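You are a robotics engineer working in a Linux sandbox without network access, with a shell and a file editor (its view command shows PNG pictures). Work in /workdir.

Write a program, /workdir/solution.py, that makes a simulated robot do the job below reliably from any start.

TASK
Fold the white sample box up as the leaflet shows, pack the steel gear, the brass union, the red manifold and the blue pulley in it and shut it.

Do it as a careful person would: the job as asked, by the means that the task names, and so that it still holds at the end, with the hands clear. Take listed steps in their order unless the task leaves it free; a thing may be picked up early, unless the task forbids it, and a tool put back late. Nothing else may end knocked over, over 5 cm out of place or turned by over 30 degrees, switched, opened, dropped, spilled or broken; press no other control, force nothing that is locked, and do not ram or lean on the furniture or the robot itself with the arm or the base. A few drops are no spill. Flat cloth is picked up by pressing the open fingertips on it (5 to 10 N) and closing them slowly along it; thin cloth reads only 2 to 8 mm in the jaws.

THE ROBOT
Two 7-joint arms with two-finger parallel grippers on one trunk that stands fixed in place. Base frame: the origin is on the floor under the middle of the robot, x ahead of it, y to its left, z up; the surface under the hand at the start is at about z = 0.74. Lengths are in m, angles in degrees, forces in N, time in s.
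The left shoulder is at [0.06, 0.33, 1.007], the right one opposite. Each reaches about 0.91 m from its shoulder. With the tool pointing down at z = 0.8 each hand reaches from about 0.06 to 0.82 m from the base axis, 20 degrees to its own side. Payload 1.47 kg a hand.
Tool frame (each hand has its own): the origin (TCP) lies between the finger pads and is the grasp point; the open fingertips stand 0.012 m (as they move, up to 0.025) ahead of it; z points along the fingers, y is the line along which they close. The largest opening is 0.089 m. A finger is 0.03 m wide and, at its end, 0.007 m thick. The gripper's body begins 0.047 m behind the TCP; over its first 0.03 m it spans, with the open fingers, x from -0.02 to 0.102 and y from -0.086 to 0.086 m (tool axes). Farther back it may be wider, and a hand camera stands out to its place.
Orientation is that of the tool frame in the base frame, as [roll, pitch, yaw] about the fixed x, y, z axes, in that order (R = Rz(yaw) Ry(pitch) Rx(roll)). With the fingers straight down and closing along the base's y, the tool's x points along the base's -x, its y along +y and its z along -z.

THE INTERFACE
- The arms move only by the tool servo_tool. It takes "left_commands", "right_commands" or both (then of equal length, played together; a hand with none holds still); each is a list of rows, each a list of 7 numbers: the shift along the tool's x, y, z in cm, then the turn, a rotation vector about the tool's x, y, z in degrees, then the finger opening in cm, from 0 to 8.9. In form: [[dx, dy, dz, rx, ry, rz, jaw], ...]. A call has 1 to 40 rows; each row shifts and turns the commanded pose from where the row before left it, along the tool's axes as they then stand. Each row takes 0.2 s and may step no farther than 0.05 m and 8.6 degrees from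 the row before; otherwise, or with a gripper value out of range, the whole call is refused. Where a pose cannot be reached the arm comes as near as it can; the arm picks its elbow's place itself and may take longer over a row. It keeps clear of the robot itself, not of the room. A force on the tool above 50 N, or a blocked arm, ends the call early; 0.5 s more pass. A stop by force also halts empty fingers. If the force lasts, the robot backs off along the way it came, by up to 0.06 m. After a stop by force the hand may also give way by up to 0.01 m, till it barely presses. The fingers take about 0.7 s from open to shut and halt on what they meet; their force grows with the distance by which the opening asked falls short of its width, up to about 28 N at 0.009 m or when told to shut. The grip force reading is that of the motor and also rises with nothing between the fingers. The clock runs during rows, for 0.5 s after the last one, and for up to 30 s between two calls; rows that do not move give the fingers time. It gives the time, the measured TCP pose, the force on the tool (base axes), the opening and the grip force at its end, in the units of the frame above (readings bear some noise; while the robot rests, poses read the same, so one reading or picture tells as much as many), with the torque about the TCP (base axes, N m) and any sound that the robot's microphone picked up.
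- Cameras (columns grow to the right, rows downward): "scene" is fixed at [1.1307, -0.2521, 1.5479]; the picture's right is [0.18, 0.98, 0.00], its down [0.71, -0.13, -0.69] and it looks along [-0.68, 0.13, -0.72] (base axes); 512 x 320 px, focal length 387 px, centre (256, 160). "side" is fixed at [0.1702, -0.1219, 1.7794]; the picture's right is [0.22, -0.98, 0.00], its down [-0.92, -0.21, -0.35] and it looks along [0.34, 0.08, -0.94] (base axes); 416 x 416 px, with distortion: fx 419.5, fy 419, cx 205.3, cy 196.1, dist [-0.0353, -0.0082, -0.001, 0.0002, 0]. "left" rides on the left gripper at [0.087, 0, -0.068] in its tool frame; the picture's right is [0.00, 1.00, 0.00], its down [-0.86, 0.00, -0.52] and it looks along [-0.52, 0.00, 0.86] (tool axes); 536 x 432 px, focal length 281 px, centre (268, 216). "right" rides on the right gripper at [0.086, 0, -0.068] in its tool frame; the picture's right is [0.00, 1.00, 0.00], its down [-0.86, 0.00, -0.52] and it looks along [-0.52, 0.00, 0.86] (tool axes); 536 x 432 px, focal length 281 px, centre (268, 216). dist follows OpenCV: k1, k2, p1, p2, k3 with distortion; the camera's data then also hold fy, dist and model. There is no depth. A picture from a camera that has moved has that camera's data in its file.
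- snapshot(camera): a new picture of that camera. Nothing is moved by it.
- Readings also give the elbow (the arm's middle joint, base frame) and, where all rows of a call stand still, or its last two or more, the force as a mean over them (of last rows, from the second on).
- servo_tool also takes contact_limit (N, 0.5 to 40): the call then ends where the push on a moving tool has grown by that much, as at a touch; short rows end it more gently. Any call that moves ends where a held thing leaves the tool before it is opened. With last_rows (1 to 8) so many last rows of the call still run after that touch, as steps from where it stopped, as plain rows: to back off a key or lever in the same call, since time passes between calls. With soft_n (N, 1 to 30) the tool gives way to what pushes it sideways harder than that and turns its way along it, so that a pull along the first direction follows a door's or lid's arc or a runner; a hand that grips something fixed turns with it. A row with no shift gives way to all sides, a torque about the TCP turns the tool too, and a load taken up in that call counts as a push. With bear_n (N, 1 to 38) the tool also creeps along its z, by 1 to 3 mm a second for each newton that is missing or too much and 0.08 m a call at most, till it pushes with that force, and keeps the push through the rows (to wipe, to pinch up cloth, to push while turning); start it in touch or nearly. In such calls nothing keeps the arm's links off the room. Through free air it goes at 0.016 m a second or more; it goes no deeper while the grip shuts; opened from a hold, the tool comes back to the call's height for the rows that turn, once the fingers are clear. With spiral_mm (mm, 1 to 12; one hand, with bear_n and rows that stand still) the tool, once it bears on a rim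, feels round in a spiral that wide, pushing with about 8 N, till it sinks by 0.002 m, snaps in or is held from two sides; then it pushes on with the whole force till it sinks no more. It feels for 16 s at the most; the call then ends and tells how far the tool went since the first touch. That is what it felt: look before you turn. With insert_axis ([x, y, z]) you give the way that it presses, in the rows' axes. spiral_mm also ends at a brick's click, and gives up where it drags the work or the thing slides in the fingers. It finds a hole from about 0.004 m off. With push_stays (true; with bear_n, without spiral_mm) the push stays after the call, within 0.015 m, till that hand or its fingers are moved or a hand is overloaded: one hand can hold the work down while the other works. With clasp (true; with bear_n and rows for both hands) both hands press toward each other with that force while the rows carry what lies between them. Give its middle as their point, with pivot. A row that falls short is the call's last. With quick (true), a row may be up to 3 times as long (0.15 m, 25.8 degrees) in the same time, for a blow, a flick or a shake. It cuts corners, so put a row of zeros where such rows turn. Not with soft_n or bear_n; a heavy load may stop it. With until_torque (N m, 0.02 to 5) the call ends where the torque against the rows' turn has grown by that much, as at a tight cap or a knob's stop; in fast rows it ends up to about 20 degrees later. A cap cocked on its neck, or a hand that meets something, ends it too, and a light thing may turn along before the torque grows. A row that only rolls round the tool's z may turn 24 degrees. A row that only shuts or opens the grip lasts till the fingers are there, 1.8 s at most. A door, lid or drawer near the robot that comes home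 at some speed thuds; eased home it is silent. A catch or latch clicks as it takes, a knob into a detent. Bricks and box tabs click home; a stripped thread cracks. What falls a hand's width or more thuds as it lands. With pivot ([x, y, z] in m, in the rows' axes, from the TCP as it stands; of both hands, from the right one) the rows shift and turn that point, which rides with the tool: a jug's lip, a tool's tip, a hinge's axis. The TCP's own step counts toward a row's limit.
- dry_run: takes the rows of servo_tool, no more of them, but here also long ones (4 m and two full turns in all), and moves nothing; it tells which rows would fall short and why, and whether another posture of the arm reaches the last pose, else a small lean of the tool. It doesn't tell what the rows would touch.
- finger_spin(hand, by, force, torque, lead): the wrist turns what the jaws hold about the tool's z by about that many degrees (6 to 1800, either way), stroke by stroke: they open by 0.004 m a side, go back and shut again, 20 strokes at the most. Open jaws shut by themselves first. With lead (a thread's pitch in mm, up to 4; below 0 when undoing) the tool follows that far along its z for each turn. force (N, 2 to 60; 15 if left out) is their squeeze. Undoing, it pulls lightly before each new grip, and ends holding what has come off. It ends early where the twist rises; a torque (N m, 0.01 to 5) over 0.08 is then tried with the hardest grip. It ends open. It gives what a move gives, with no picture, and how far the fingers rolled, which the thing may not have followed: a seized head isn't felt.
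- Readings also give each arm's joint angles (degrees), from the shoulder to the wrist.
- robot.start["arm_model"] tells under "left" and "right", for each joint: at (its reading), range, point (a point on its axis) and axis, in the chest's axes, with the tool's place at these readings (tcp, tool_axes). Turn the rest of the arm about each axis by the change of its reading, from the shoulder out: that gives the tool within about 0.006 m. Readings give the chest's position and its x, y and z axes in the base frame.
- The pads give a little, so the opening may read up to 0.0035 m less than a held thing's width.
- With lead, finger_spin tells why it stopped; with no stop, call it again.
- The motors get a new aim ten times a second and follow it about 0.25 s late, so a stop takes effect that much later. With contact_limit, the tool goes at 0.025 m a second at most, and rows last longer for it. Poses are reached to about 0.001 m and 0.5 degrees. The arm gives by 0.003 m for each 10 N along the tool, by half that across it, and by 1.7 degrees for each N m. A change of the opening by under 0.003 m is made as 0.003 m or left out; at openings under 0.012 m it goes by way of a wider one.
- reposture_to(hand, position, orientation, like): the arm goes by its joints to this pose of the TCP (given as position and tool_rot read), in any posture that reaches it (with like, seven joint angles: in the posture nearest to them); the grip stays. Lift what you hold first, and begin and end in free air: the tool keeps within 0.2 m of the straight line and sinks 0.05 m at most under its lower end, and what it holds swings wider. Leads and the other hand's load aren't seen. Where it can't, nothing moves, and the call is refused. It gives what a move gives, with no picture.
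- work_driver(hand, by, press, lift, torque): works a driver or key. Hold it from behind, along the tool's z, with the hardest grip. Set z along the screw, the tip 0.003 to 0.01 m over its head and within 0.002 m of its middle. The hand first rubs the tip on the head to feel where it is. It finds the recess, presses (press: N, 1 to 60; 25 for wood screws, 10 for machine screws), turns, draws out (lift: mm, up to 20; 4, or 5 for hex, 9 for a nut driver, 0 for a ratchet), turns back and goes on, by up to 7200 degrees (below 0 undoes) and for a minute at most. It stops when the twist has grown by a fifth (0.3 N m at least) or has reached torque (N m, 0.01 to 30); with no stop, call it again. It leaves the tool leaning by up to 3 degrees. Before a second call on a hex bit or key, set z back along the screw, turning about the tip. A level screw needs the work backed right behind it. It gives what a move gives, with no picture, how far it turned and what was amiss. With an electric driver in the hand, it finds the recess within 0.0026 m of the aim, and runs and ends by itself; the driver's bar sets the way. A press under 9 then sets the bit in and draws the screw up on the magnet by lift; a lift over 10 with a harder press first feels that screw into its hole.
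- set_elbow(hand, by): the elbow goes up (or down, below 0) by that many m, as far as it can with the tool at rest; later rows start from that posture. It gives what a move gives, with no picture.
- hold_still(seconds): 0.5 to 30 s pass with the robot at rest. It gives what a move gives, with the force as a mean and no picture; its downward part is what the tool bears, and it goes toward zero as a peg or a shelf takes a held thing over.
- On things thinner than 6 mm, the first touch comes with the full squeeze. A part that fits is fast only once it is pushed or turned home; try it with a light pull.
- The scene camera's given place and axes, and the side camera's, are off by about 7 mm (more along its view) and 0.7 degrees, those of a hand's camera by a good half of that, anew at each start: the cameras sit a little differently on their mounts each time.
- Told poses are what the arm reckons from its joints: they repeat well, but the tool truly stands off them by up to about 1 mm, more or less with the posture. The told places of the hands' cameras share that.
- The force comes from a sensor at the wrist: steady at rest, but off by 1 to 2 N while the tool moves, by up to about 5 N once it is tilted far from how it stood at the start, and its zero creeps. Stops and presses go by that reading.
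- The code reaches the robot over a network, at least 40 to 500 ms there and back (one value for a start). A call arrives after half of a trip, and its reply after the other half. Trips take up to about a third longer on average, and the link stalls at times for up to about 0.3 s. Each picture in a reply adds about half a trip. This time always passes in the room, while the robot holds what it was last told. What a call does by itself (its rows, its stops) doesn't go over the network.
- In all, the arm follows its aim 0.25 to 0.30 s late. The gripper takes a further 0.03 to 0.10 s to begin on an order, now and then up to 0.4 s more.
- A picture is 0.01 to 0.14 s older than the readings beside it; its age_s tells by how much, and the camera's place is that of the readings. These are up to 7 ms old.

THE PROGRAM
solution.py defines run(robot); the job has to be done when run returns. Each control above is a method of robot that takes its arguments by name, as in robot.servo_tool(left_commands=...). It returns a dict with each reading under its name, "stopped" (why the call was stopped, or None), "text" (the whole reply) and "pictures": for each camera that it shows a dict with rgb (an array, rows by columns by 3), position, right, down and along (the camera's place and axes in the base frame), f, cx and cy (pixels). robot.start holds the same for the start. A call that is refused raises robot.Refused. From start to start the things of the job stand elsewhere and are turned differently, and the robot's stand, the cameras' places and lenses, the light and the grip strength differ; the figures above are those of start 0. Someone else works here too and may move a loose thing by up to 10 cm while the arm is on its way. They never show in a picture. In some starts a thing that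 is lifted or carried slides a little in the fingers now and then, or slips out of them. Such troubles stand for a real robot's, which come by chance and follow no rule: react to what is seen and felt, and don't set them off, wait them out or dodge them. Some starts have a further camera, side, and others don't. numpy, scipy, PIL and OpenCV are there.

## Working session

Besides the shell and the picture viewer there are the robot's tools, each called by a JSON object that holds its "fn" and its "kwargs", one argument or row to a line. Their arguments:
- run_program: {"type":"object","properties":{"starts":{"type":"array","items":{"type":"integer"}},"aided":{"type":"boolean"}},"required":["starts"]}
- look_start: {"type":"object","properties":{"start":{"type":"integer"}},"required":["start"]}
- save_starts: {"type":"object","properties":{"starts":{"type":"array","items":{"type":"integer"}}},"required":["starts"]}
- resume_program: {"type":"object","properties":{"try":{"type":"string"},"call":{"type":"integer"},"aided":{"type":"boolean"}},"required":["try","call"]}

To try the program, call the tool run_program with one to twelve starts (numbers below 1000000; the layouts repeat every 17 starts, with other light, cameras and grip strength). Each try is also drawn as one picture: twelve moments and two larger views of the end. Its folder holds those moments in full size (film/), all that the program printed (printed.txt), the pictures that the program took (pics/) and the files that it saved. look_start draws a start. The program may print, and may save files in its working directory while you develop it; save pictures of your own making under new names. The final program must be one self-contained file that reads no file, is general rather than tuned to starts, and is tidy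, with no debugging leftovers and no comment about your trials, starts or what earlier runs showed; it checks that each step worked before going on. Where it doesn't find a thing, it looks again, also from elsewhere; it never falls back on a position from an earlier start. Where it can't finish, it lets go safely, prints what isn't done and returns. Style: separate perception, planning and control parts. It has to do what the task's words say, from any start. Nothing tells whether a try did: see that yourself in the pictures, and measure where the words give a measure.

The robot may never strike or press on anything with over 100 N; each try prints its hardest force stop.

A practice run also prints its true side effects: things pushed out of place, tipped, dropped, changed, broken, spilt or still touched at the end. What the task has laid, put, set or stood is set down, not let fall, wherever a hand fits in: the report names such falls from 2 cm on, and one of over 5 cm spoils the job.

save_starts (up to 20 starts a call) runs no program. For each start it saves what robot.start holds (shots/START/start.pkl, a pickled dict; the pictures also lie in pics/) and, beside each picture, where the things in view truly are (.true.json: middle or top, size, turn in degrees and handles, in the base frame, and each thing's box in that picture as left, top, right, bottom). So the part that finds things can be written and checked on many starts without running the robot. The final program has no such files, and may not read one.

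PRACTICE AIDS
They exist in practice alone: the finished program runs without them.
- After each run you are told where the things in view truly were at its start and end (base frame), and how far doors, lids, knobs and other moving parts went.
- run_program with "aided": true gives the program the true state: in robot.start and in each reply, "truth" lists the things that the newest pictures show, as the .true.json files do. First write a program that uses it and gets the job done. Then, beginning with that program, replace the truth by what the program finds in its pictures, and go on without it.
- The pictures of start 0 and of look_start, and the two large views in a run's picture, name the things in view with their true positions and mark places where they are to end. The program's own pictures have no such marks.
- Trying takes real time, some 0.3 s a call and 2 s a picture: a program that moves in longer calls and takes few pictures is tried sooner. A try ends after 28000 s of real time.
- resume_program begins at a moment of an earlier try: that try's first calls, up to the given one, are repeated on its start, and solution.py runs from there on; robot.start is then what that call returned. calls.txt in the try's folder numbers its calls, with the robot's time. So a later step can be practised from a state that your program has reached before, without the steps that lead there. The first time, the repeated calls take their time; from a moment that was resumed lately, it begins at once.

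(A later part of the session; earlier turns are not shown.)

```bash
cd /workdir; cat src/4_job.py; cat dev.py dev_fault.py
```

```text
# =============================================================================
# The job
# =============================================================================

def angles_between(name, low, high):
    return [{name: angle} for angle in np.arange(low, high + 1, 3.0)]


class Eyes:
    """Takes the hand cameras to where they see, and keeps what they have seen."""

    def __init__(self, robot, arms):
        self.robot, self.arms = robot, arms
        self.lenses = {hand: Lens() for hand in HANDS}
        self.box, self.table, self.parts = None, None, {}

    def view(self, hand):
        picture = self.robot.snapshot(camera=hand)['pictures'][hand]
        view = View(picture, self.lenses[hand], self.arms.pose(hand).jaw)
        if self.table:
            view.discount_beyond(self.table)
        return view

    def views_from(self, frame, **cameras):
        """Pictures with the cameras at these (x, y, height, heading) of the frame, the fingers down."""
        goals = {}
        for hand, (*point, heading) in cameras.items():
            R = frame.R @ tool(heading)
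            goal = Pose(frame.point(point) - R @ CAMERA_ON_TOOL, R, 0.0)
            aim = self.arms.aim[hand]
            goals[hand] = [aim._replace(p=vec(*goal.p[:2], max(goal.p[2], aim.p[2])), jaw=0.0), goal]
        self.arms.travel(goals, rest=3)
        self.arms.take_measured(*cameras)
        return [self.view(hand) for hand in cameras]

    def survey(self):
        """Finds the blank, the table and the parts, and how the cameras sit on the hands."""
        ground = Frame(0.52, 0, 0)
        views = self.views_from(ground, left=(0, 0.44, 0.39, 90), right=(0, -0.1, 0.39, 90))
        views += self.views_from(ground, right=(0, 0.08, 0.39, 90))
        views += self.views_from(ground, right=(0, -0.24, 0.39, -90))
        views += self.views_from(ground, left=(0, 0.14, 0.39, -90))
        box = search_box(views, Box(ground.moved(dy=0.05)), 0.22, 66, 0.01)
        box = fit_box(views, box, {}, list(self.lenses.values()))
        if agreement(views, box) < 0.7:
            raise Trouble('the flat box is not to be seen')
        self.box, self.table = box, Table(views, box)
        self.arms.bounds = {hand: abs(end) + 0.005 for hand, end in self.table.ends.items()}
        self.note_parts(views)

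    def note_parts(self, views):
        """Updates the parts that the views show, and returns their names."""
        seen = set()
        for name in KINDS:
            found = [part for view in views if (part := find_part(view, name, self.box, self.table))]
            if not found:
                continue
            seen.add(name)
            new, old = max(found, key=lambda part: part.fit), self.parts.get(name)
            is_half_hidden = (old and new.fit < old.fit - 0.15
                              and np.linalg.norm(new.frame.origin - old.frame.origin) < 0.015)
            if not is_half_hidden:
                self.parts[name] = new
        return seen

    def look_at_box(self, expected=None, unsure=(), across=0.0):
        """Measures the box anew. It should have the `expected` angles; `across` shifts the cameras sideways."""
        box = self.box.folded(expected or {})
        for height, aside in ((0.31, across), (0.39, -across + 0.03)):
            views = self.views_from(box.frame, left=(aside, 0.41, height, 90), right=(aside, -0.23, height, -90))
            found = track_box(views, box, unsure)
            if found:
                self.box = found
                return
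        raise Trouble('the box is not to be made out')

    def box_is_still_there(self):
        return agreement([self.view(hand) for hand in HANDS], self.box) > 0.62

    def look_for_part(self, name):
        """Looks over the table from several places till the part is seen."""
        ground, end = Frame(0, 0, 0), self.table.ends['right']
        x, y, _ = self.box.frame.origin
        for camera in ((x, -0.12, 0.39, 90), (x + 0.14, -0.06, 0.39, 90), (x - 0.08, end + 0.2, 0.39, -90),
                       (x + 0.2, end + 0.25, 0.39, 0), (x, y - 0.1, 0.31, -90)):
            if name in self.note_parts(self.views_from(ground, right=camera)):
                return
        raise Trouble(f'the {name} is not to be seen')


class Job:
    """The steps in their order. Each is checked, and tried again where it has not worked."""

    TRIES = 5

    def __init__(self, robot):
        self.robot = robot
        self.arms = Arms(robot)
        self.eyes = Eyes(robot, self.arms)
        self.spot = None

    def angle(self, name):
        return self.eyes.box.angles[name]

    def withdraw(self):
        self.arms.withdraw(TABLE_HEIGHT + 0.13)

    def repeat(self, goal, is_done, act, check):
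        """Acts and checks till the goal is reached."""
        for attempt in range(self.TRIES):
            if is_done():
                return
            try:
                act(attempt)
            except Trouble as trouble:
                print(f'{goal}: {trouble}')
                self.withdraw()
            check()
        if not is_done():
            raise Trouble(f'{goal} did not work')

    def folder_over(self, places):
        """Brings the hands over their places, which `places` tells for a folder, and sees the box still there."""
        for has_looked_again in (False, True):
            folder = Folder(self.arms, self.eyes.box, self.eyes.table)
            folder.hover(**places(folder))
            if has_looked_again or self.eyes.box_is_still_there():
                return folder
            folder.part_hands()
            self.eyes.look_at_box()

    # ----- Carrying parts -----

    def obstacles(self, name):
        others = [part for part in self.eyes.parts.values() if part.name != name]
        return others, obstacles(self.eyes.table, self.eyes.box, others)

    def lane(self, pose):
        """A pose on the way to or from a part at which the hand is clear of the leaflet and the wall."""
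        x = min(pose.p[0], self.eyes.box.frame.origin[0], 0.5)
        return pose._replace(p=vec(x, max(pose.p[1], self.eyes.table.ends['right'] + 0.11), pose.p[2]))

    def plan_grasp(self, name):
        return grasps_for(self.eyes.parts[name], self.obstacles(name)[1], self.eyes.table,
                          self.arms.chains['right'])[0]

    def pick_up(self, name):
        """Takes the part in the right hand and lifts it. Returns the grasp."""
        arms, eyes = self.arms, self.eyes
        for _ in range(3):
            if name not in eyes.parts:
                eyes.look_for_part(name)
            grasp = self.plan_grasp(name)
            over = raised(grasp.pose, HAND_HEIGHT)._replace(jaw=grasp.opening)
            arms.travel({'right': [self.lane(arms.aim['right']), self.lane(over), over]}, sink=HAND_HEIGHT, rest=3)
            arms.take_measured('right')
            if name not in eyes.note_parts([eyes.view('right')]):
                del eyes.parts[name]
                continue
            grasp = self.plan_grasp(name)
            if np.linalg.norm(grasp.pose.p[:2] - over.p[:2]) < 0.02:
                break
        else:
            raise Trouble(f'the {name} is not found under the hand')
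        ready = grasp.pose._replace(jaw=grasp.opening)
        arms.travel({'right': [raised(ready, HAND_HEIGHT), raised(ready, 0.028)]})
        if arms.move({'right': [ready]}, contact_limit=5):
            raise Trouble(f'the fingers met something beside the {name}')
        arms.grip('right', 0.0)
        if arms.pose('right').jaw < 0.01:
            raise Trouble(f'the fingers missed the {name}')
        arms.carrying = True
        arms.shift('right', Z * carry_height(grasp.pose, eyes.box), step=0.02)
        return grasp

    def set_down(self, pose):
        """Carries the part over the pose and lowers it till it stands."""
        arms = self.arms
        pose = pose._replace(jaw=0.0)
        way = carry_way(arms.aim['right'], pose, self.eyes.box)
        arms.travel({'right': [self.lane(arms.aim['right']), self.lane(way[0])] + way})
        arms.move({'right': [raised(pose, 0.025)]}, step=0.02, rest=1)
        width = arms.pose('right').jaw
        if width < 0.01:
            raise Slipped('the part slipped out of the fingers')
        arms.touch('right', 0.03)
        arms.carrying = False
        arms.grip('right', width + 0.01)
        arms.shift('right', Z * HAND_HEIGHT)

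    def carry(self, name, to_box):
        """Takes the part into the box, or else to a free place. Tells whether it went into the box."""
        eyes = self.eyes
        try:
            grasp = self.pick_up(name)
            part = eyes.parts[name]
            if to_box and grasp.is_plain:
                self.set_down(packing_pose(name, grasp, eyes.box.frame))
                x, y, z = eyes.box.frame.point((*KINDS[name].place, 0))
                eyes.parts[name] = part._replace(frame=Frame(x, y, eyes.box.frame.yaw, z))
                return True
            shift = choose_parking(part, grasp, *self.obstacles(name), eyes.table, self.arms.chains['right'], self.spot)
            self.set_down(grasp.pose._replace(p=grasp.pose.p + shift))
            eyes.parts[name] = part._replace(frame=part.frame.moved(*shift[:2]))
        except Trouble as trouble:
            print(f'{name}: {trouble}')
            self.arms.carrying = False
            self.arms.grip('right', max(self.arms.aim['right'].jaw, self.arms.pose('right').jaw + 0.01))
            self.withdraw()
            eyes.parts.pop(name, None)
            eyes.look_for_part(name)
        return False

    def park_left(self):
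        self.arms.travel({'left': [self.eyes.box.frame.pose((0, 0.36, 0.24), Stance(tool(90)))]})

    # ----- The steps -----

    def make_room(self):
        """Chooses where to fold, takes parts out of the way and slides the blank there."""
        eyes = self.eyes
        eyes.survey()
        self.park_left()
        for name in KINDS:
            if name not in eyes.parts:
                eyes.look_for_part(name)
        self.spot = spot = choose_spot(eyes.table, eyes.parts.values(), self.arms.chains, TABLE_HEIGHT)
        for name in KINDS:
            self.repeat(f'taking the {name} out of the way',
                        lambda: not in_the_way(eyes.parts[name], spot) and not swept(eyes.parts[name], eyes.box, spot),
                        lambda attempt: self.carry(name, to_box=False), lambda: None)
        eyes.look_at_box()

        def is_there():
            frame = eyes.box.frame
            return np.linalg.norm(frame.origin - spot.origin) < 0.008 and abs(frame.yaw - spot.yaw) < 3

        self.repeat('sliding the blank', is_there,
                    lambda attempt: self.folder_over(lambda folder: folder.DRAG).drag(spot), eyes.look_at_box)

    def crease(self, name, least, top, seconds):
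        """Folds a panel over to `top`, and farther if need be, till it rests at `least` or more."""
        panel, tried = PANELS[name], []
        ears = [ear for ear in PANELS if PANELS[ear].parent == name and 'ear' in ear]

        def act(attempt):
            folder = self.folder_over(lambda folder: folder.crease_places(name))
            farther = len(tried) * (1.7 * (least + 4 - self.angle(name)) if self.angle(name) > 0.7 * least else 0)
            folder.crease(name, min(top + farther, 168), seconds * (1 + len(tried)), attempt)
            tried.append(attempt)

        def check():
            unsure = [angles_between(name, 0, 130)] + [angles_between(ear, -60, 30) for ear in ears]
            expected = {name: least + 4, **dict.fromkeys(ears, -35)} if tried else {}
            self.eyes.look_at_box(expected, unsure, -0.06 * panel.outward[0])

        self.repeat(f'folding the {name}', lambda: self.angle(name) >= least, act, check)

    def fold_sides(self):
        for which in SIDES.values():
            self.crease(f'{which} side', 88, 157, 10)

    def fold_ears(self):
        for sy, top in ((-1, 166), (1, 160)):
            ears = {sx: f'{which} {ENDS[sy]} ear' for sx, which in SIDES.items()}

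            def left_out():
                return [sx for sx, ear in ears.items() if self.angle(ear) < 50]

            def act(attempt):
                sides = left_out()
                self.folder_over(lambda folder: folder.ear_places(sides[0], sy)).sweep_ears(sides, sy, top)

            def check():
                self.eyes.look_at_box(dict.fromkeys(ears.values(), 85),
                                      [angles_between(ear, -60, 90) for ear in ears.values()])

            self.repeat(f'turning the {ENDS[sy]} ears in', lambda: not left_out(), act, check)

    def lock_front(self):
        sprung = [{'front wall': wall, 'wall top': 0.7 * roll, 'inner wall': 0.3 * roll}
                  for wall in range(0, 56, 5) for roll in range(0, 121, 10)]

        def act(attempt):
            self.folder_over(lambda folder: folder.crease_places('inner wall')).lock_front(attempt)

        def check():
            has_clicked = self.arms.clicks >= 2
            self.eyes.look_at_box(LOCKED, [] if has_clicked else [[LOCKED] + sprung])

        self.repeat('locking the front wall', lambda: self.eyes.box.is_locked(), act, check)

    def crease_lid(self):
        """The wings must stand a little past square, to slip in. The flap is left springy, as it holds the lid."""
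        for which in SIDES.values():
            self.crease(f'{which} wing', 92, 159, 10)
        self.crease('flap', 44, 108, 0)

    def lift_lid(self):
        def act(attempt):
            angles = [self.angle(name) for name in ('back wall', 'lid', 'flap')]
            self.folder_over(lambda folder: {'right': folder.IN_TRAY, 'left': folder.on_flap(*angles, 0.03, 0.08)}
                             ).lift_lid(62 + 3 * attempt)

        def check():
            self.eyes.look_at_box({'back wall': 30}, [angles_between('back wall', 0, 54), angles_between('lid', -9, 30)])

        self.repeat('creasing the back wall', lambda: self.angle('back wall') > 18, act, check)

    def pack(self):
        self.park_left()
        for name in KINDS:
            for _ in range(2 * self.TRIES):
                if self.carry(name, to_box=True):
                    break
            else:
                raise Trouble(f'the {name} does not get into the box')
        self.eyes.look_at_box()

    def shut(self):
        shut = {'back wall': 89, 'lid': 92, 'flap': 88}
        ajar = [{'back wall': wall, 'lid': lid, 'flap': 60} for wall in range(10, 91, 5) for lid in range(0, 86, 5)]

        def act(attempt):
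            folder = self.folder_over(lambda folder: {'right': folder.ON_FRONT_WALL,
                                                      'left': (vec(0, 0.41, 0), folder.LID_PUSHER)})
            folder.swing_lid_up()
            folder.shut_lid()

        self.repeat('shutting the lid', lambda: self.angle('back wall') + self.angle('lid') > 174, act,
                    lambda: self.eyes.look_at_box(shut, [[shut] + ajar]))

    def run(self):
        steps = [('laying the blank ready', self.make_room), ('folding the sides up', self.fold_sides),
                 ('turning the ears in', self.fold_ears), ('locking the front wall', self.lock_front),
                 ('creasing the wings and the flap', self.crease_lid), ('lifting the lid', self.lift_lid),
                 ('packing the parts', self.pack), ('shutting the lid', self.shut)]
        for index, (_, step) in enumerate(steps):
            try:
                step()
            except (Trouble, self.robot.Refused) as trouble:
                print(f'Stopped: {trouble}. Not done: {", ".join(what for what, _ in steps[index:])}.')
                self.withdraw()
                return
        print('The box is folded, packed and shut.')


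def run(robot):
    Job(robot).run()


# ---------------- development harness (not part of the program) ----------------
import sys as _sys, pickle as _pickle, time as _time, traceback as _tb
_AB={'right side':'far side','left side':'near side','right lid wing':'far wing','left lid wing':'near wing','lid flap':'flap',
     'right front ear':'far front ear','left front ear':'near front ear','right back ear':'far back ear','left back ear':'near back ear'}
_short=lambda n:''.join(w[0] for w in n.split()).upper().replace('F','f',1) if n.startswith('far') else ''.join(w[0] for w in n.split()).upper()
class _Spy:
    def __init__(s,robot):
        s.r=robot; s.Refused=robot.Refused; s.start=robot.start; s.seen={}; s.fresh=set(); s.f=open('log.txt','w'); s.job=None; s.t=0; s.n=0; s.looks=[]; s.q=[]; s.take(robot.start)
    def take(s,r):
        s.fresh=set()
        for t in r.get('truth') or []:
            n=t['name'].replace('white sample box ',''); n=_AB.get(n,n); o=s.seen.get(n)
            if o and 'centre' in t and 'now' not in t and np.linalg.norm(np.subtract(o['centre'],t['centre']))>0.02 and not (s.job and s.job.arms.carrying): s.log('   MOVED',n,o['centre'],t['centre'],o.get('yaw'),t.get('yaw'))
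            s.seen[n]=t; s.fresh.add(n)
    def log(s,*a): print(*a,file=s.f); s.f.flush()
    def frame(s):
        b=s.seen.get('white sample box')
        return Frame(*b['centre'][:2],b['yaw']) if b else None
    def angles(s): return ' '.join(f"{_short(n)}{'=' if n in s.fresh else '~'}{t['now']:.0f}" for n,t in s.seen.items() if abs(t.get('now',0))>0.5)
    def __getattr__(s,name):
        def call(**k):
            r=getattr(s.r,name)(**k); s.take(r); s.n+=1
            if name=='snapshot': s.log(s.n,'snap',k['camera']); return r
            if name=='dry_run': return r
            s.t=r['time']; F=s.frame() or Frame(0,0,0); fr=_sys._getframe(1); w=[]
            while fr and len(w)<2:
                if fr.f_code.co_name not in ('move','go','shift','<lambda>','act','wrapped','push_lid'): w.append(fr.f_code.co_name)
                fr=fr.f_back
            hs=[h for h in HANDS if h+'_commands' in k or k.get('hand')==h]; txt=''
            for h in hs:
                R=Rotation.from_euler('xyz',r[h+'_tool_rot'],degrees=True).as_matrix(); tip=np.array(r[h+'_position'])+R[:,2]*tip_depth(min(max(r[h+'_width'],0),.089)); q=np.array(r[h+'_joint angles']); c=s.job.arms.chains[h]
                txt+=' |%s %s F%s w%.0f o%.0f s%.0f'%(h[0],np.round(F.local(tip)*1000,1).tolist(),np.round(np.array(r[h+'_ft_force'])@F.R,1).tolist(),r[h+'_width']*1000,1000*(s.job.arms.bounds[h]-c.outermost(q)) if h=='right' else 0,c.slack(q))
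            for h in HANDS:
                if h not in hs and h in s.job.arms.pressing and w[0] in ('pry','tuck_front','lift_lid'): txt+=' H%s'%np.round(np.array(r[h+'_ft_force'])@F.R).astype(int).tolist()
            s.q.append((s.n,w[0],{h:(r[h+'_position'],r[h+'_tool_rot'],r[h+'_width'],r[h+'_joint angles']) for h in HANDS},k))
            ex=[l for l in r['text'].split('\n') if 'short' in l or 'heard' in l]
            s.log(s.n,'%.0f'%s.t,'<'.join(w),txt.replace(', ',' '),'|',*np.round(F.origin[:2]*1000).astype(int),F.yaw,s.angles(),'STOP '+r['stopped'][:90] if r['stopped'] else '',*ex)
            return r
        return call
def _wrap(cls,name,after):
    old=getattr(cls,name)
    def wrapped(self,*a,**k):
        try: return old(self,*a,**k)
        finally: after(self,*a,**k)
    setattr(cls,name,wrapped)
_views=[]
def run(robot):
    spy=_Spy(robot); job=spy.job=Job(spy); t0=_time.time(); views=[]
    _print=print
    def say(*a): spy.log('##',*a); _print(*a)
    globals()['print']=lambda *a,**k:_print(*a,**k) if k else say(*a)
    oldview=Eyes.view
    def view(self,hand):
        v=oldview(self,hand); views.append((spy.n,hand,self.arms.pose(hand).jaw)); return v
    Eyes.view=view
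    def looked(e,*a,**k):
        if not e.box: return
        b=e.box; F=spy.frame(); d=(b.frame.origin-F.origin)[:2]*1000 if F else np.zeros(2)
        spy.log('## look %.0f %.0f %.1f err %.1f %.1f %.1f'%(*b.frame.origin[:2]*1000,b.frame.yaw,*d,b.frame.yaw-(F.yaw if F else 0)),' '.join('%s %.0f/%s%.0f'%(_short(n),v,'' if n in spy.fresh else '~',spy.seen.get(n,{}).get('now',np.nan)) for n,v in b.angles.items() if v))
        spy.looks.append(dict(n=spy.n,views=list(views),args=a,frame=(*b.frame.origin[:2],b.frame.yaw),angles=b.angles,truth=dict(spy.seen),lens={h:(l.mount,l.table_colour) for h,l in e.lenses.items()})); views.clear()
    _wrap(Eyes,'look_at_box',looked); _wrap(Eyes,'survey',looked)
    def parts(e,*a):
        spy.log('## parts',*['%s %s %.0f fit %.2f;'%(n.split()[1],np.round((p.frame.origin-spy.seen[n]['centre'])[:2]*1000,1).tolist() if n in spy.seen else p.frame.origin.round(3),0 if KINDS[n].is_round or n not in spy.seen else (p.frame.yaw-spy.seen[n]['yaw']+90)%180-90,p.fit) for n,p in e.parts.items()])
    _wrap(Eyes,'note_parts',parts)
    oldag=agreement
    def ag(v,b):
        a=oldag(v,b); spy.log('   agreement %.2f'%a); return a
    globals()['agreement']=ag
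    oldspot=choose_spot
    def spot(t,*a):
        f=oldspot(t,*a); spy.log('## spot',f.origin.round(3),f.yaw,'edge %.3f'%t.outline[:,0].min(),t.ends); return f
    globals()['choose_spot']=spot
    import os; spy.log('## cwd',os.getcwd())
    try: _dev(job) if '_dev' in globals() else job.run()
    except Exception: say(_tb.format_exc()[-900:])
    say('t %.0f calls %d real %.0f'%(spy.t,spy.n,_time.time()-t0),spy.angles())
    _pickle.dump(dict(looks=spy.looks,q=spy.q),open('dev.pkl','wb'))


def _dev(job):
    b=job.robot.seen.get('white sample box'); x,y=b['centre'][:2] if b else (0,0)
    if abs(x-.447)+abs(y)<0.004:   # layout 0: the first tuck is left unfinished
        old=Folder.tuck_front; n=[]
        def tuck(self):
            if n: return old(self)
            n.append(1)
            for angle, radius in ((20, 0.036), (35, 0.04), (45, 0.045), (57, 0.046), (62, 0.051)):
                self.arms.move({'right': [self.astride(angle, radius, -0.0985)]}, step=0.004, rest=1)
            self.go('right', [vec(0, -0.0985 + 0.01, 0.008)], Stance(tool(0), 0.02), step=0.002,rest=2)
            self.go('right', [vec(0, -0.0932, 0.008)], Stance(tool(0), 0.04), rest=2); self.shift('right', Z * 0.08)
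            raise Trouble('injected')
        Folder.tuck_front=tuck
    job.run()
```

```bash
cd /workdir; cat src/1_perception.py
```

```text
# =============================================================================
# Perception
# =============================================================================

def fill(shape, polygons):
    """A mask of polygons given in pixels."""
    mask = np.zeros(shape, np.uint8)
    for polygon in polygons:
        cv2.fillPoly(mask, [np.round(np.clip(polygon, -4000, 4000) * 16).astype(np.int32)], 1, shift=4)
    return mask


def hull(pixels):
    return cv2.convexHull(pixels.astype(np.float32))[:, 0]


def disc(radius):
    return cv2.getStructuringElement(cv2.MORPH_ELLIPSE, (2 * radius + 1, 2 * radius + 1))


def pick(image, pixels):
    """The image's values at the nearest pixels; zero outside it."""
    u, v = np.round(pixels[..., 0]).astype(int), np.round(pixels[..., 1]).astype(int)
    inside = (u >= 0) & (v >= 0) & (u < image.shape[1]) & (v < image.shape[0])
    return image[v * inside, u * inside] * inside


class Lens:
    """What is learnt about one hand camera: how it sits on its mount, and the table's colour in it."""

    def __init__(self):
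        self.mount = np.zeros(6)
        self.table_colour = None

    def learn_colour(self, rgb):
        """The table is the warmest large area in a picture."""
        colours = cv2.GaussianBlur(rgb, (0, 0), 2).reshape(-1, 3)
        colours = colours[colours.max(axis=1) > 40]
        warmth = np.log(colours[:, 0] / colours[:, 2])
        self.table_colour = np.median(colours[abs(warmth - np.percentile(warmth, 90)) < 0.12], axis=0)


class View:
    """One picture of a hand camera, with colours taken relative to the table's."""

    def __init__(self, picture, lens, jaw):
        self.lens = lens
        self.told_position = np.array(picture['position'], float)
        self.told_axes = np.array([picture[key] for key in ('right', 'down', 'along')], float)
        self.focal = vec(picture['f'], picture.get('fy', picture['f']))
        self.centre = vec(picture['cx'], picture['cy']) - 0.5
        rgb = picture['rgb'].astype(np.float32) + 1
        if picture.get('dist') is not None:
            matrix = vec((self.focal[0], 0, self.centre[0]), (0, self.focal[1], self.centre[1]), (0, 0, 1))
            rgb = np.maximum(cv2.undistort(rgb, matrix, np.array(picture['dist'], float)), 1)
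        if lens.table_colour is None:
            lens.learn_colour(rgb)
        self.shape = rgb.shape[:2]
        red, green, blue = cv2.split(cv2.GaussianBlur(rgb / lens.table_colour, (0, 0), 0.7))
        self.brightness = red
        self.greenish, self.bluish = np.log(green / red), np.log(blue / red)
        # Nil on the table and the floor, however they are lit; high on the card.
        self.whiteness = np.clip(np.minimum(blue - red, 2 * red - 0.9 * blue), 0, None)
        white = (self.whiteness > 0.27 * red) & (red > 0.45)
        brown = (abs(self.greenish) < 0.12) & (abs(self.bluish) < 0.2)
        self.clear = self.beside_fingers(jaw, dark=(red < 0.9) & ~brown)
        self.card = (2 * white.astype(np.float32) - 1) * self.clear
        self.table = brown & self.clear

    def beside_fingers(self, jaw, dark):
        """Where the hand's own fingers do not hide the scene."""
        axes = vec((0, 1, 0), (-0.857, 0, -0.515), (-0.515, 0, 0.857))
        seen = [(corners(*block) - CAMERA_ON_TOOL) @ axes.T for block in finger_blocks(jaw)]
        zone = fill(self.shape, [hull(c[:, :2] / c[:, 2:] * self.focal + self.centre) for c in seen])
        hidden = cv2.morphologyEx(cv2.dilate(zone, disc(25)) & dark, cv2.MORPH_OPEN, disc(3))
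        return cv2.dilate(cv2.morphologyEx(hidden, cv2.MORPH_CLOSE, disc(6)), disc(4)) == 0

    def pixels_on_level(self, z):
        return self.on_level(np.stack(np.indices(self.shape)[::-1], axis=-1), z)

    def discount_beyond(self, table):
        """White that is seen beyond the table's edge may well be the robot, so it counts for less."""
        self.card[(self.card > 0) & (table.inside(self.pixels_on_level(TABLE_HEIGHT)) < 0)] = 0.25

    def camera(self):
        """The camera's position and axes, corrected for its mount."""
        mount = self.lens.mount
        return (self.told_position + mount[:3] @ self.told_axes,
                cv2.Rodrigues(np.radians(mount[3:]))[0] @ self.told_axes)

    def project(self, points):
        position, axes = self.camera()
        seen = (points - position) @ axes.T
        return seen[..., :2] / np.maximum(seen[..., 2:], 0.01) * self.focal + self.centre

    def on_level(self, pixels, z):
        """The points at height z that these pixels show."""
        position, axes = self.camera()
        rays = (pixels - self.centre) / self.focal @ axes[:2] + axes[2]
        return position + rays * (z - position[2]) / rays[..., 2:]


# ----- The box ----------------------------------------------------------------

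# Points on the box's outline in one view: the panel of each, its place and
# outward normal in the cutting pattern, and that normal in the picture.
Edge = namedtuple('Edge', 'panel flat outward across')


def faces(view, box):
    """For each panel its placement, and the height in the pattern of the face that the view sees."""
    position = view.camera()[0]
    for name, (R, shift) in box.placements().items():
        yield name, R, shift, CARD * ((position - shift) @ R[:, 2] > CARD / 2)


def silhouette(view, box):
    return fill(view.shape, [view.project(PANELS[name].outline @ R[:, :2].T + face * R[:, 2] + shift)
                             for name, R, shift, face in faces(view, box)])


def outline_in(view, box):
    """The points of the box's edges that stand out against the background."""
    covered, found = silhouette(view, box), []
    for index, (name, R, shift, face) in enumerate(faces(view, box)):
        flat, outward = RIMS[name][0] + Z * face, RIMS[name][1]
        at, ahead, beyond = (view.project((flat + 0.001 * way) @ R.T + shift)
                             for way in (0, np.cross(Z, outward), outward))
        across = (ahead - at)[:, ::-1] * (1, -1)
        across /= np.linalg.norm(across, axis=1, keepdims=True) + 1e-9
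        across *= np.sign(np.sum(across * (beyond - at), axis=1, keepdims=True))
        keep = pick(covered, at - 3 * across) > 0
        for distance in (2, 5):
            keep &= (pick(covered, at + distance * across) == 0) & pick(view.clear, at + distance * across)
        found.append((np.full(keep.sum(), index), flat[keep], outward[keep], across[keep]))
    return Edge(*(np.concatenate(column) for column in zip(*found)))


def in_space(box, edge, flat=None):
    R, shift = (np.array(column)[edge.panel] for column in zip(*box.placements().values()))
    return np.einsum('nij,nj->ni', R, edge.flat if flat is None else flat) + shift


def edge_offsets(view, pixels, across, span):
    """How far outward the card's edge is seen from each pixel; nan where there is none."""
    if not len(pixels):
        return np.zeros(0)
    steps = np.arange(-span - 1.5, span + 1.6, 0.5)
    grid = (pixels[:, None] + steps[:, None] * across[:, None]).astype(np.float32)
    profile = cv2.remap(view.whiteness, grid, None, cv2.INTER_LINEAR, borderMode=cv2.BORDER_REPLICATE)
    drop = profile[:, :-4] - profile[:, 4:]
    drop *= profile[:, 4:] < 0.7 * profile[:, :-4]
    best = np.argmax(drop[:, 1:-1], axis=1) + 1
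    before, peak, after = (drop[np.arange(len(best)), best + k] for k in (-1, 0, 1))
    offsets = steps[best + 2] + 0.25 * (after - before) / np.maximum(2 * peak - before - after, 1e-6)
    return np.where((peak > 0.12) & (peak >= np.maximum(before, after)), offsets, np.nan)


def agreement(views, box):
    """The share of the box's outline that the views show where it is expected."""
    offsets = []
    for view in views:
        edge = outline_in(view, box)
        offsets.extend(edge_offsets(view, view.project(in_space(box, edge)), edge.across, 4))
    return np.mean(np.abs(offsets) < 2.5) if offsets else 0.0


def search_box(views, box, distance, swing, step):
    """The place near this one, on a grid, at which the box's outline fits the views best."""
    shifts = np.arange(-distance, distance + 1e-6, step)
    shifts = np.array([(x, y, 0) for x in shifts for y in shifts])
    probes = []
    for view in views:
        edge = outline_in(view, box)
        for inward in (1, -1):
            points = in_space(box, edge, edge.flat - inward * 0.7 * step * edge.outward)
            probes.append((view, inward, box.frame.local(points)[::3]))
    best = (-np.inf, box)
    for dyaw in np.arange(-swing, swing + 1e-6, 300 * step):
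        frame = box.frame.moved(dyaw=dyaw)
        score = sum(inward * pick(view.card, view.project(frame.point(local) + shifts[:, None])).sum(axis=1)
                    for view, inward, local in probes)
        if score.max() > best[0]:
            best = (score.max(), box.placed(frame.moved(*shifts[score.argmax(), :2])))
    return best[1]


def best_folds(views, box, choices):
    """The box with the choice of angles that fits the views best; ties go to the expected ones."""
    def score(angles):
        trial = box.folded(angles)
        fit = sum((silhouette(view, trial) * view.card).sum() for view in views)
        return fit - 1.5 * sum(abs(angle - box.angles[name]) for name, angle in angles.items())
    return box.folded(max(choices, key=score))


def fit_box(views, box, doubts, lenses=()):
    """Fits the box's place, its folds and the given cameras' mounts to the edges in the views.

    `doubts` tells for each fold to be fitted by how much it may differ from the given angle.
    """
    spread = np.concatenate([(0.05, 0.05, 20.0), list(doubts.values())]
                            + [(0.005,) * 3 + (0.6,) * 3] * len(lenses))

    def apply(values):
        values = values * spread
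        for k, lens in enumerate(lenses):
            lens.mount = values[3 + len(doubts) + 6 * k:][:6]
        angles = {name: box.angles[name] + change for name, change in zip(doubts, values[3:])}
        return box.placed(box.frame.moved(*values[:3])).folded(angles)

    def positions(values, edges):
        trial = apply(values)
        return np.concatenate([np.sum(view.project(in_space(trial, edge)) * edge.across, axis=1)
                               for view, edge in edges])

    values = np.zeros(len(spread))
    for span in (12, 9, 6, 4, 3, 2, 2):
        trial = apply(values)
        edges = [(view, outline_in(view, trial)) for view in views]
        offsets = np.concatenate([edge_offsets(view, view.project(in_space(trial, edge)), edge.across, span)
                                  for view, edge in edges])
        weights = np.nan_to_num(1 / (1 + (offsets / (0.35 * span)) ** 2))
        now = positions(values, edges)
        slopes = np.array([(positions(values + 0.001 * unit, edges) - now) / 0.001
                           for unit in np.eye(len(values))])
        values = values + np.linalg.solve(slopes * weights @ slopes.T + np.eye(len(values)),
                                          slopes @ (weights * np.nan_to_num(offsets)) - values)
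    return apply(values)


def track_box(views, box, unsure):
    """The box as the views show it, given where it is expected, or None.

    `unsure` holds a list of possible angles for each fold, or group of folds, just worked on.
    """
    doubts = {name: 3.0 for name, angle in box.angles.items() if angle}
    doubts.update({name: 8.0 for choices in unsure for name in choices[0]})
    for moved in (False, True):
        found = search_box(views, box, 0.14, 40, 0.01) if moved else box
        found = fit_box(views, found, {})
        for choices in unsure:
            found = best_folds(views, found, choices)
        found = fit_box(views, found, {name: doubt for name, doubt in doubts.items()
                                       if not (name in LOCKED and found.is_locked())})
        if agreement(views, found) > 0.7:
            return found
    return None


# ----- The table and the parts ------------------------------------------------

class Table:
    """The outline of the table top, and the ground that tall things such as the leaflet take up."""

    CELL = 0.004
    CORNER = vec(0.1, -0.8)

    def __init__(self, views, box):
        cells = np.stack(np.meshgrid(np.arange(230), np.arange(400)), axis=-1)
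        ground = box.frame.origin[2]
        points = self.in_base(cells, ground)
        bare = np.any([pick(view.table, view.project(points)) for view in views], axis=0)
        white = np.any([pick(view.card, view.project(points)) > 0 for view in views], axis=0)
        bare = cv2.morphologyEx(bare.astype(np.uint8), cv2.MORPH_OPEN, disc(2))
        _, labels, stats, _ = cv2.connectedComponentsWithStats(bare)
        bare &= (stats[:, cv2.CC_STAT_AREA] * self.CELL ** 2 > 0.004)[labels]
        if not bare.any():
            raise Trouble('the table is not to be seen')
        outline = hull(cells[bare > 0])
        top = fill(bare.shape, [outline])
        blank = fill(bare.shape, [self.in_cells(PANELS[name].outline @ R[:, :2].T + shift)
                                  for name, (R, shift) in box.placements().items()])
        taken = top & cv2.dilate(white.astype(np.uint8), disc(3)) & ~bare & ~cv2.dilate(blank, disc(1))
        taken &= cv2.dilate(cv2.morphologyEx(taken, cv2.MORPH_OPEN, disc(10)), disc(5))
        self.outline = self.in_base(outline, 0)[:, :2].astype(np.float32)
        self.ends = {'right': self.outline[:, 1].min(), 'left': self.outline[:, 1].max()}
        self.edge_distances, self.room_distances = self.signed_distances(top), self.signed_distances(1 - taken)
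        self.tall_points = np.vstack([self.in_base(cells[self.cut_at(taken, height)][::2], ground + height)
                                      for height in np.arange(0, 0.3, 0.03)])

    def in_base(self, cells, z):
        return np.concatenate([cells * self.CELL + self.CORNER, np.full((*cells.shape[:-1], 1), z)], axis=-1)

    def in_cells(self, points):
        return (points[..., :2] - self.CORNER) / self.CELL

    def cut_at(self, taken, height):
        """The rim of the tall things at that height; the leaflet leans away from the robot."""
        cut = taken & np.roll(taken, int(0.35 * height / self.CELL), axis=1)
        return cut > cv2.erode(cut, disc(1))

    def signed_distances(self, mask):
        inside, outside = (cv2.distanceTransform(m, cv2.DIST_L2, 5) for m in (mask, 1 - mask))
        return np.clip((inside - outside + 0.5 - mask) * self.CELL, -1, 1)

    def inside(self, points):
        """How far the points lie inside the table's edge."""
        return pick(self.edge_distances + 1, self.in_cells(points)) - 1

    def room(self, points):
        """How far the points lie from anything tall."""
        return pick(self.room_distances, self.in_cells(points))


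Part = namedtuple('Part', 'name frame fit')


def coloured_like(view, name, box):
    """The pixels that have the part's colour."""
    green, blue = view.greenish, view.bluish
    if name == 'red manifold':
        mask = green < -0.3
    elif name == 'blue pulley':
        mask = blue > 0.95
    elif name == 'brass union':
        mask = (blue - 2 * green < -0.25) & (green > -0.2)
    else:
        mask = (blue > 0.25) & (blue < 0.85) & (green > 0.1) & (green < 0.45) & (view.brightness > 0.5)
        mask &= cv2.dilate(silhouette(view, box), disc(3)) == 0
    return (mask & view.clear).astype(np.uint8)


def find_part(view, name, box, table):
    """The part where this view shows it whole, with how well it fits (0 to 1), or None."""
    kind, ground = KINDS[name], box.frame.origin[2]
    points = view.pixels_on_level(ground + kind.pieces[0][:, 2].mean())
    mask = coloured_like(view, name, box) & (table.inside(points) > 0) & (table.room(points) > 0)
    mask = cv2.morphologyEx(cv2.morphologyEx(mask, cv2.MORPH_CLOSE, disc(2)), cv2.MORPH_OPEN, disc(1))
    whole = cv2.erode(view.clear.astype(np.uint8), disc(2), borderValue=0)
    yaws = np.arange(0, 180, 180 if kind.is_round else 5)
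    best = None
    for contour in cv2.findContours(mask, cv2.RETR_EXTERNAL, cv2.CHAIN_APPROX_NONE)[0]:
        if cv2.contourArea(contour) < 60 or not pick(whole, contour[:, 0]).all():
            continue
        blob = fill(view.shape, [contour[:, 0]])
        x, y, _ = points[blob > 0].mean(axis=0)
        shapes = (fill(view.shape, [hull(view.project(Frame(x, y, yaw, ground).point(piece)))
                                    for piece in kind.pieces]) for yaw in yaws)
        fits = np.array([np.count_nonzero(shape & blob) / np.count_nonzero(shape | blob) for shape in shapes])
        if fits.max() > (best.fit if best else 0.45):
            yaw = bearing(np.exp(30 * fits) @ [level(2 * yaw) for yaw in yaws]) / 2
            best = Part(name, Frame(x, y, yaw, ground), fits.max())
    return best
```

{"fn": "run_program", "kwargs": {
  "starts": [15,2,8,5,0,1,3,4,6,7,10,11],
  "aided": true
}}

```text
start 15: the program ran to its end; ended at 613 s after 326 calls; force stops 0; side effects: none; picture: runs/043_start15/film.png
truly, at the start (base frame, m): white sample box middle [0.417, 0.053, 0.741], turned -24.0 degrees; steel gear middle [0.689, -0.192, 0.748], turned 12.0 degrees; white sample box inside top [0.418, 0.055, 0.743], turned -24.0 degrees; brass union middle [0.354, -0.178, 0.751], turned -15.0 degrees; red manifold middle [0.351, -0.246, 0.749], turned 176.0 degrees; blue pulley middle [0.609, -0.244, 0.749], turned -163.0 degrees; white sample box inner wall middle [0.344, -0.11, 0.741], turned to -0.0 degrees (shut 90.0, open 0.0); white sample box wall top middle [0.355, -0.084, 0.741], turned to -0.0 degrees (shut 90.0, open 0.0); white sample box right side middle [0.524, 0.005, 0.741], turned to 0.0 degrees (shut 90.0, open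 0.0); white sample box back wall middle [0.467, 0.165, 0.741], turned to -0.0 degrees (shut 90.0, open 0.0); white sample box front wall middle [0.367, -0.058, 0.741], turned to -0.0 degrees (shut 90.0, open 0.0); white sample box right back ear middle [0.574, 0.116, 0.741], turned to 0.0 degrees (shut 90.0, open 0.0); white sample box right front ear middle [0.474, -0.106, 0.741], turned to -0.0 degrees (shut 90.0, open 0.0); white sample box left side middle [0.31, 0.102, 0.741], turned to 0.0 degrees (shut 90.0, open 0.0); white sample box left back ear middle [0.361, 0.212, 0.741], turned to 0.0 degrees (shut 90.0, open 0.0); white sample box left front ear middle [0.26, -0.01, 0.741], turned to 0.0 degrees (shut 90.0, open 0.0)
truly, at the end (base frame, m): white sample box middle [0.451, 0.093, 0.742], turned -14.0 degrees; steel gear middle [0.689, -0.192, 0.748], turned 12.0 degrees; white sample box inside top [0.451, 0.094, 0.743], turned -14.0 degrees; brass union middle [0.45, -0.224, 0.751], turned -15.0 degrees; red manifold middle [0.351, -0.246, 0.749], turned 176.0 degrees; blue pulley middle [0.609, -0.244, 0.749], turned -163.0 degrees; white sample box wall top middle [0.429, 0.002, 0.792], turned to 93.9 degrees (shut 90.0, open 0.0); white sample box right front ear middle [0.489, -0.013, 0.767], turned to 89.6 degrees (shut 90.0, open 0.0); white sample box front wall middle [0.428, -0.002, 0.767], turned to 89.5 degrees (shut 90.0, open 0.0); white sample box inner wall middle [0.43, 0.005, 0.767], turned to 85.2 degrees (shut 90.0, open 0.0); white sample box right lid wing middle [0.59, 0.309, 0.761], turned to 98.0 degrees (shut 90.0, open 0.0); white sample box lid flap middle [0.534, 0.434, 0.742], turned to 0.1 degrees (shut 90.0, open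 0.0); white sample box left front ear middle [0.369, 0.016, 0.767], turned to 89.6 degrees (shut 90.0, open 0.0); white sample box lid middle [0.507, 0.325, 0.741], turned to 0.0 degrees (shut 90.0, open 0.0); white sample box right side middle [0.54, 0.071, 0.767], turned to 90.0 degrees (shut 90.0, open 0.0); white sample box left lid wing middle [0.404, 0.354, 0.742], turned to 0.2 degrees (shut 90.0, open 0.0)
truly, parts that move: white sample box inner wall turns from 90 (shut) to 0 (open) degrees: -0 at the start, -0 to 108.6 on the way, 85.2 at the end; white sample box wall top turns from 90 (shut) to 0 (open) degrees: -0 at the start, -0 to 97.9 on the way, 93.9 at the end; white sample box right side turns from 90 (shut) to 0 (open) degrees: 0 at the start, 0 to 158.9 on the way, 90 at the end; white sample box back wall turns from 90 (shut) to 0 (open) degrees: -0 at the start, -0.1 to -0 on the way, -0 at the end; white sample box front wall turns from 90 (shut) to 0 (open) degrees: -0 at the start, -0 to 90.5 on the way, 89.5 at the end; white sample box right back ear turns from 90 (shut) to 0 (open) degrees: 0 at the start, -72.2 to 157.3 on the way, 81.6 at the end; white sample box right front ear turns from 90 (shut) to 0 (open) degrees: -0 at the start, -72.2 to 164.9 on the way, 89.6 at the end; white sample box left side turns from 90 (shut) to 0 (open) degrees: 0 at the start, 0 to 156.7 on the way, 90.2 at the end
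folding the near wing: stopped in row 7 (right hand): the arm was blocked (hand on something outside); the commanded pose is now the measured one
folding the near wing: stopped in row 8 (right hand): the arm was blocked (hand on something outside); the commanded pose is now the measured one
folding the near wing: stopped in row 8 (right hand): the arm was blocked (hand on something outside); the commanded pose is now the measured one
folding the near wing: stopped in row 8 (right hand): the arm was blocked (hand on something outside); the commanded pose is now the measured one
folding the near wing: stopped in row 8 (right hand): the arm was blocked (hand on something outside); the commanded pose is now the measured one
Stopped: folding the near wing did not work. Not done: creasing the wings and the flap, lifting the lid, packing the parts, shutting the lid.
t 613 calls 326 real 966 IW=85 WT=94 fS=90 FW=90 fBE~82 fFE=90 NS~90 NBE~84 NFE=90 fW=98

start 2: the program ran to its end; ended at 656 s after 327 calls; force stops 0; side effects: none; picture: runs/043_start2/film.png
truly, at the start (base frame, m): white sample box middle [0.628, -0.023, 0.741], turned 11.0 degrees; steel gear middle [0.832, -0.216, 0.748], turned 59.0 degrees; white sample box inside top [0.628, -0.021, 0.743], turned 11.0 degrees; brass union middle [0.507, -0.219, 0.751], turned -157.0 degrees; red manifold middle [0.563, -0.315, 0.749], turned -76.0 degrees; blue pulley middle [0.715, -0.303, 0.749], turned -44.0 degrees; white sample box left back ear middle [0.491, 0.075, 0.741], turned to 0.0 degrees (shut 90.0, open 0.0); white sample box left side middle [0.513, -0.045, 0.741], turned to 0.0 degrees (shut 90.0, open 0.0); white sample box left lid wing middle [0.478, 0.196,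 0.741], turned to 0.0 degrees (shut 90.0, open 0.0); white sample box back wall middle [0.606, 0.097, 0.741], turned to -0.0 degrees (shut 90.0, open 0.0); white sample box lid middle [0.584, 0.212, 0.741], turned to 0.0 degrees (shut 90.0, open 0.0); white sample box left front ear middle [0.536, -0.165, 0.741], turned to -0.0 degrees (shut 90.0, open 0.0); white sample box right back ear middle [0.721, 0.118, 0.741], turned to 0.0 degrees (shut 90.0, open 0.0); white sample box lid flap middle [0.564, 0.323, 0.741], turned to 0.0 degrees (shut 90.0, open 0.0); white sample box front wall middle [0.651, -0.143, 0.741], turned to -0.0 degrees (shut 90.0, open 0.0); white sample box right lid wing middle [0.689, 0.235, 0.741], turned to 0.0 degrees (shut 90.0, open 0.0)
truly, at the end (base frame, m): white sample box middle [0.549, 0.033, 0.742], turned -2.0 degrees; steel gear middle [0.832, -0.216, 0.748], turned 59.0 degrees; white sample box inside top [0.549, 0.035, 0.743], turned -2.0 degrees; brass union middle [0.474, -0.376, 0.751], turned -158.0 degrees; red manifold middle [0.563, -0.315, 0.749], turned -76.0 degrees; blue pulley middle [0.715, -0.303, 0.749], turned -44.0 degrees; white sample box wall top middle [0.545, -0.06, 0.793], turned to 89.5 degrees (shut 90.0, open 0.0); white sample box right front ear middle [0.607, -0.063, 0.767], turned to 89.6 degrees (shut 90.0, open 0.0); white sample box front wall middle [0.544, -0.064, 0.767], turned to 89.4 degrees (shut 90.0, open 0.0); white sample box inner wall middle [0.545, -0.056, 0.767], turned to 89.7 degrees (shut 90.0, open 0.0); white sample box right lid wing middle [0.643, 0.272, 0.761], turned to 96.9 degrees (shut 90.0, open 0.0); white sample box lid flap middle [0.563, 0.385, 0.742],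 turned to 0.1 degrees (shut 90.0, open 0.0); white sample box left front ear middle [0.483, -0.057, 0.767], turned to 89.6 degrees (shut 90.0, open 0.0); white sample box lid middle [0.559, 0.272, 0.741], turned to 0.0 degrees (shut 90.0, open 0.0); white sample box right side middle [0.64, 0.029, 0.767], turned to 90.0 degrees (shut 90.0, open 0.0); white sample box left lid wing middle [0.452, 0.28, 0.742], turned to 0.2 degrees (shut 90.0, open 0.0)
truly, parts that move: white sample box left back ear turns from 90 (shut) to 0 (open) degrees: 0 at the start, -64.1 to 162 on the way, 84.8 at the end; white sample box left side turns from 90 (shut) to 0 (open) degrees: 0 at the start, 0 to 156.4 on the way, 90.3 at the end; white sample box left lid wing turns from 90 (shut) to 0 (open) degrees: 0 at the start, 0 to 0.2 on the way, 0.2 at the end; white sample box back wall turns from 90 (shut) to 0 (open) degrees: -0 at the start, -0.1 to 0.1 on the way, -0 at the end; white sample box lid turns from 90 (shut) to 0 (open) degrees: 0 at the start, -0.1 to 0.1 on the way, 0 at the end; white sample box left front ear turns from 90 (shut) to 0 (open) degrees: -0 at the start, -64.2 to 164 on the way, 89.6 at the end; white sample box right back ear turns from 90 (shut) to 0 (open) degrees: 0 at the start, -72.1 to 157 on the way, 81.6 at the end; white sample box lid flap turns from 90 (shut) to 0 (open) degrees: 0 at the start, 0 to 0.1 on the way, 0.1 at the end
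folding the near wing: stopped in row 8 (right hand): the arm was blocked (hand on something outside); the commanded pose is now the measured one
folding the near wing: stopped in row 8 (right hand): the arm was blocked (hand on something outside); the commanded pose is now the measured one
folding the near wing: stopped in row 8 (right hand): the arm was blocked (hand on something outside); the commanded pose is now the measured one
folding the near wing: stopped in row 8 (right hand): the arm was blocked (hand on something outside); the commanded pose is now the measured one
folding the near wing: stopped in row 8 (right hand): the arm was blocked (hand on something outside); the commanded pose is now the measured one
Stopped: folding the near wing did not work. Not done: creasing the wings and the flap, lifting the lid, packing the parts, shutting the lid.
t 656 calls 327 real 1038 NBE~85 NS~90 NFE=90 fBE~82 FW=89 fW=97 WT=90 IW=90 fFE=90 fS=90

start 8: the program ran to its end; ended at 619 s after 303 calls; force stops 0; side effects: none; picture: runs/043_start8/film.png
truly, at the start (base frame, m): white sample box middle [0.469, 0.109, 0.741], turned -6.0 degrees; steel gear middle [0.403, -0.376, 0.748], turned -107.0 degrees; white sample box inside top [0.469, 0.11, 0.743], turned -6.0 degrees; brass union middle [0.388, -0.163, 0.751], turned -96.0 degrees; red manifold middle [0.565, -0.138, 0.749], turned 96.0 degrees; blue pulley middle [0.338, -0.272, 0.749], turned -23.0 degrees; white sample box left side middle [0.352, 0.12, 0.741], turned to 0.0 degrees (shut 90.0, open 0.0); white sample box left front ear middle [0.34, -0.001, 0.741], turned to -0.0 degrees (shut 90.0, open 0.0); white sample box front wall middle [0.457, -0.013, 0.741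], turned to -0.0 degrees (shut 90.0, open 0.0); white sample box wall top middle [0.454, -0.042, 0.741], turned to -0.0 degrees (shut 90.0, open 0.0); white sample box inner wall middle [0.451, -0.07, 0.741], turned to 0.0 degrees (shut 90.0, open 0.0); white sample box left back ear middle [0.365, 0.242, 0.741], turned to 0.0 degrees (shut 90.0, open 0.0); white sample box back wall middle [0.481, 0.23, 0.741], turned to -0.0 degrees (shut 90.0, open 0.0); white sample box right side middle [0.586, 0.097, 0.741], turned to 0.0 degrees (shut 90.0, open 0.0); white sample box right front ear middle [0.573, -0.025, 0.741], turned to -0.0 degrees (shut 90.0, open 0.0); white sample box right back ear middle [0.598, 0.218, 0.741], turned to 0.0 degrees (shut 90.0, open 0.0)
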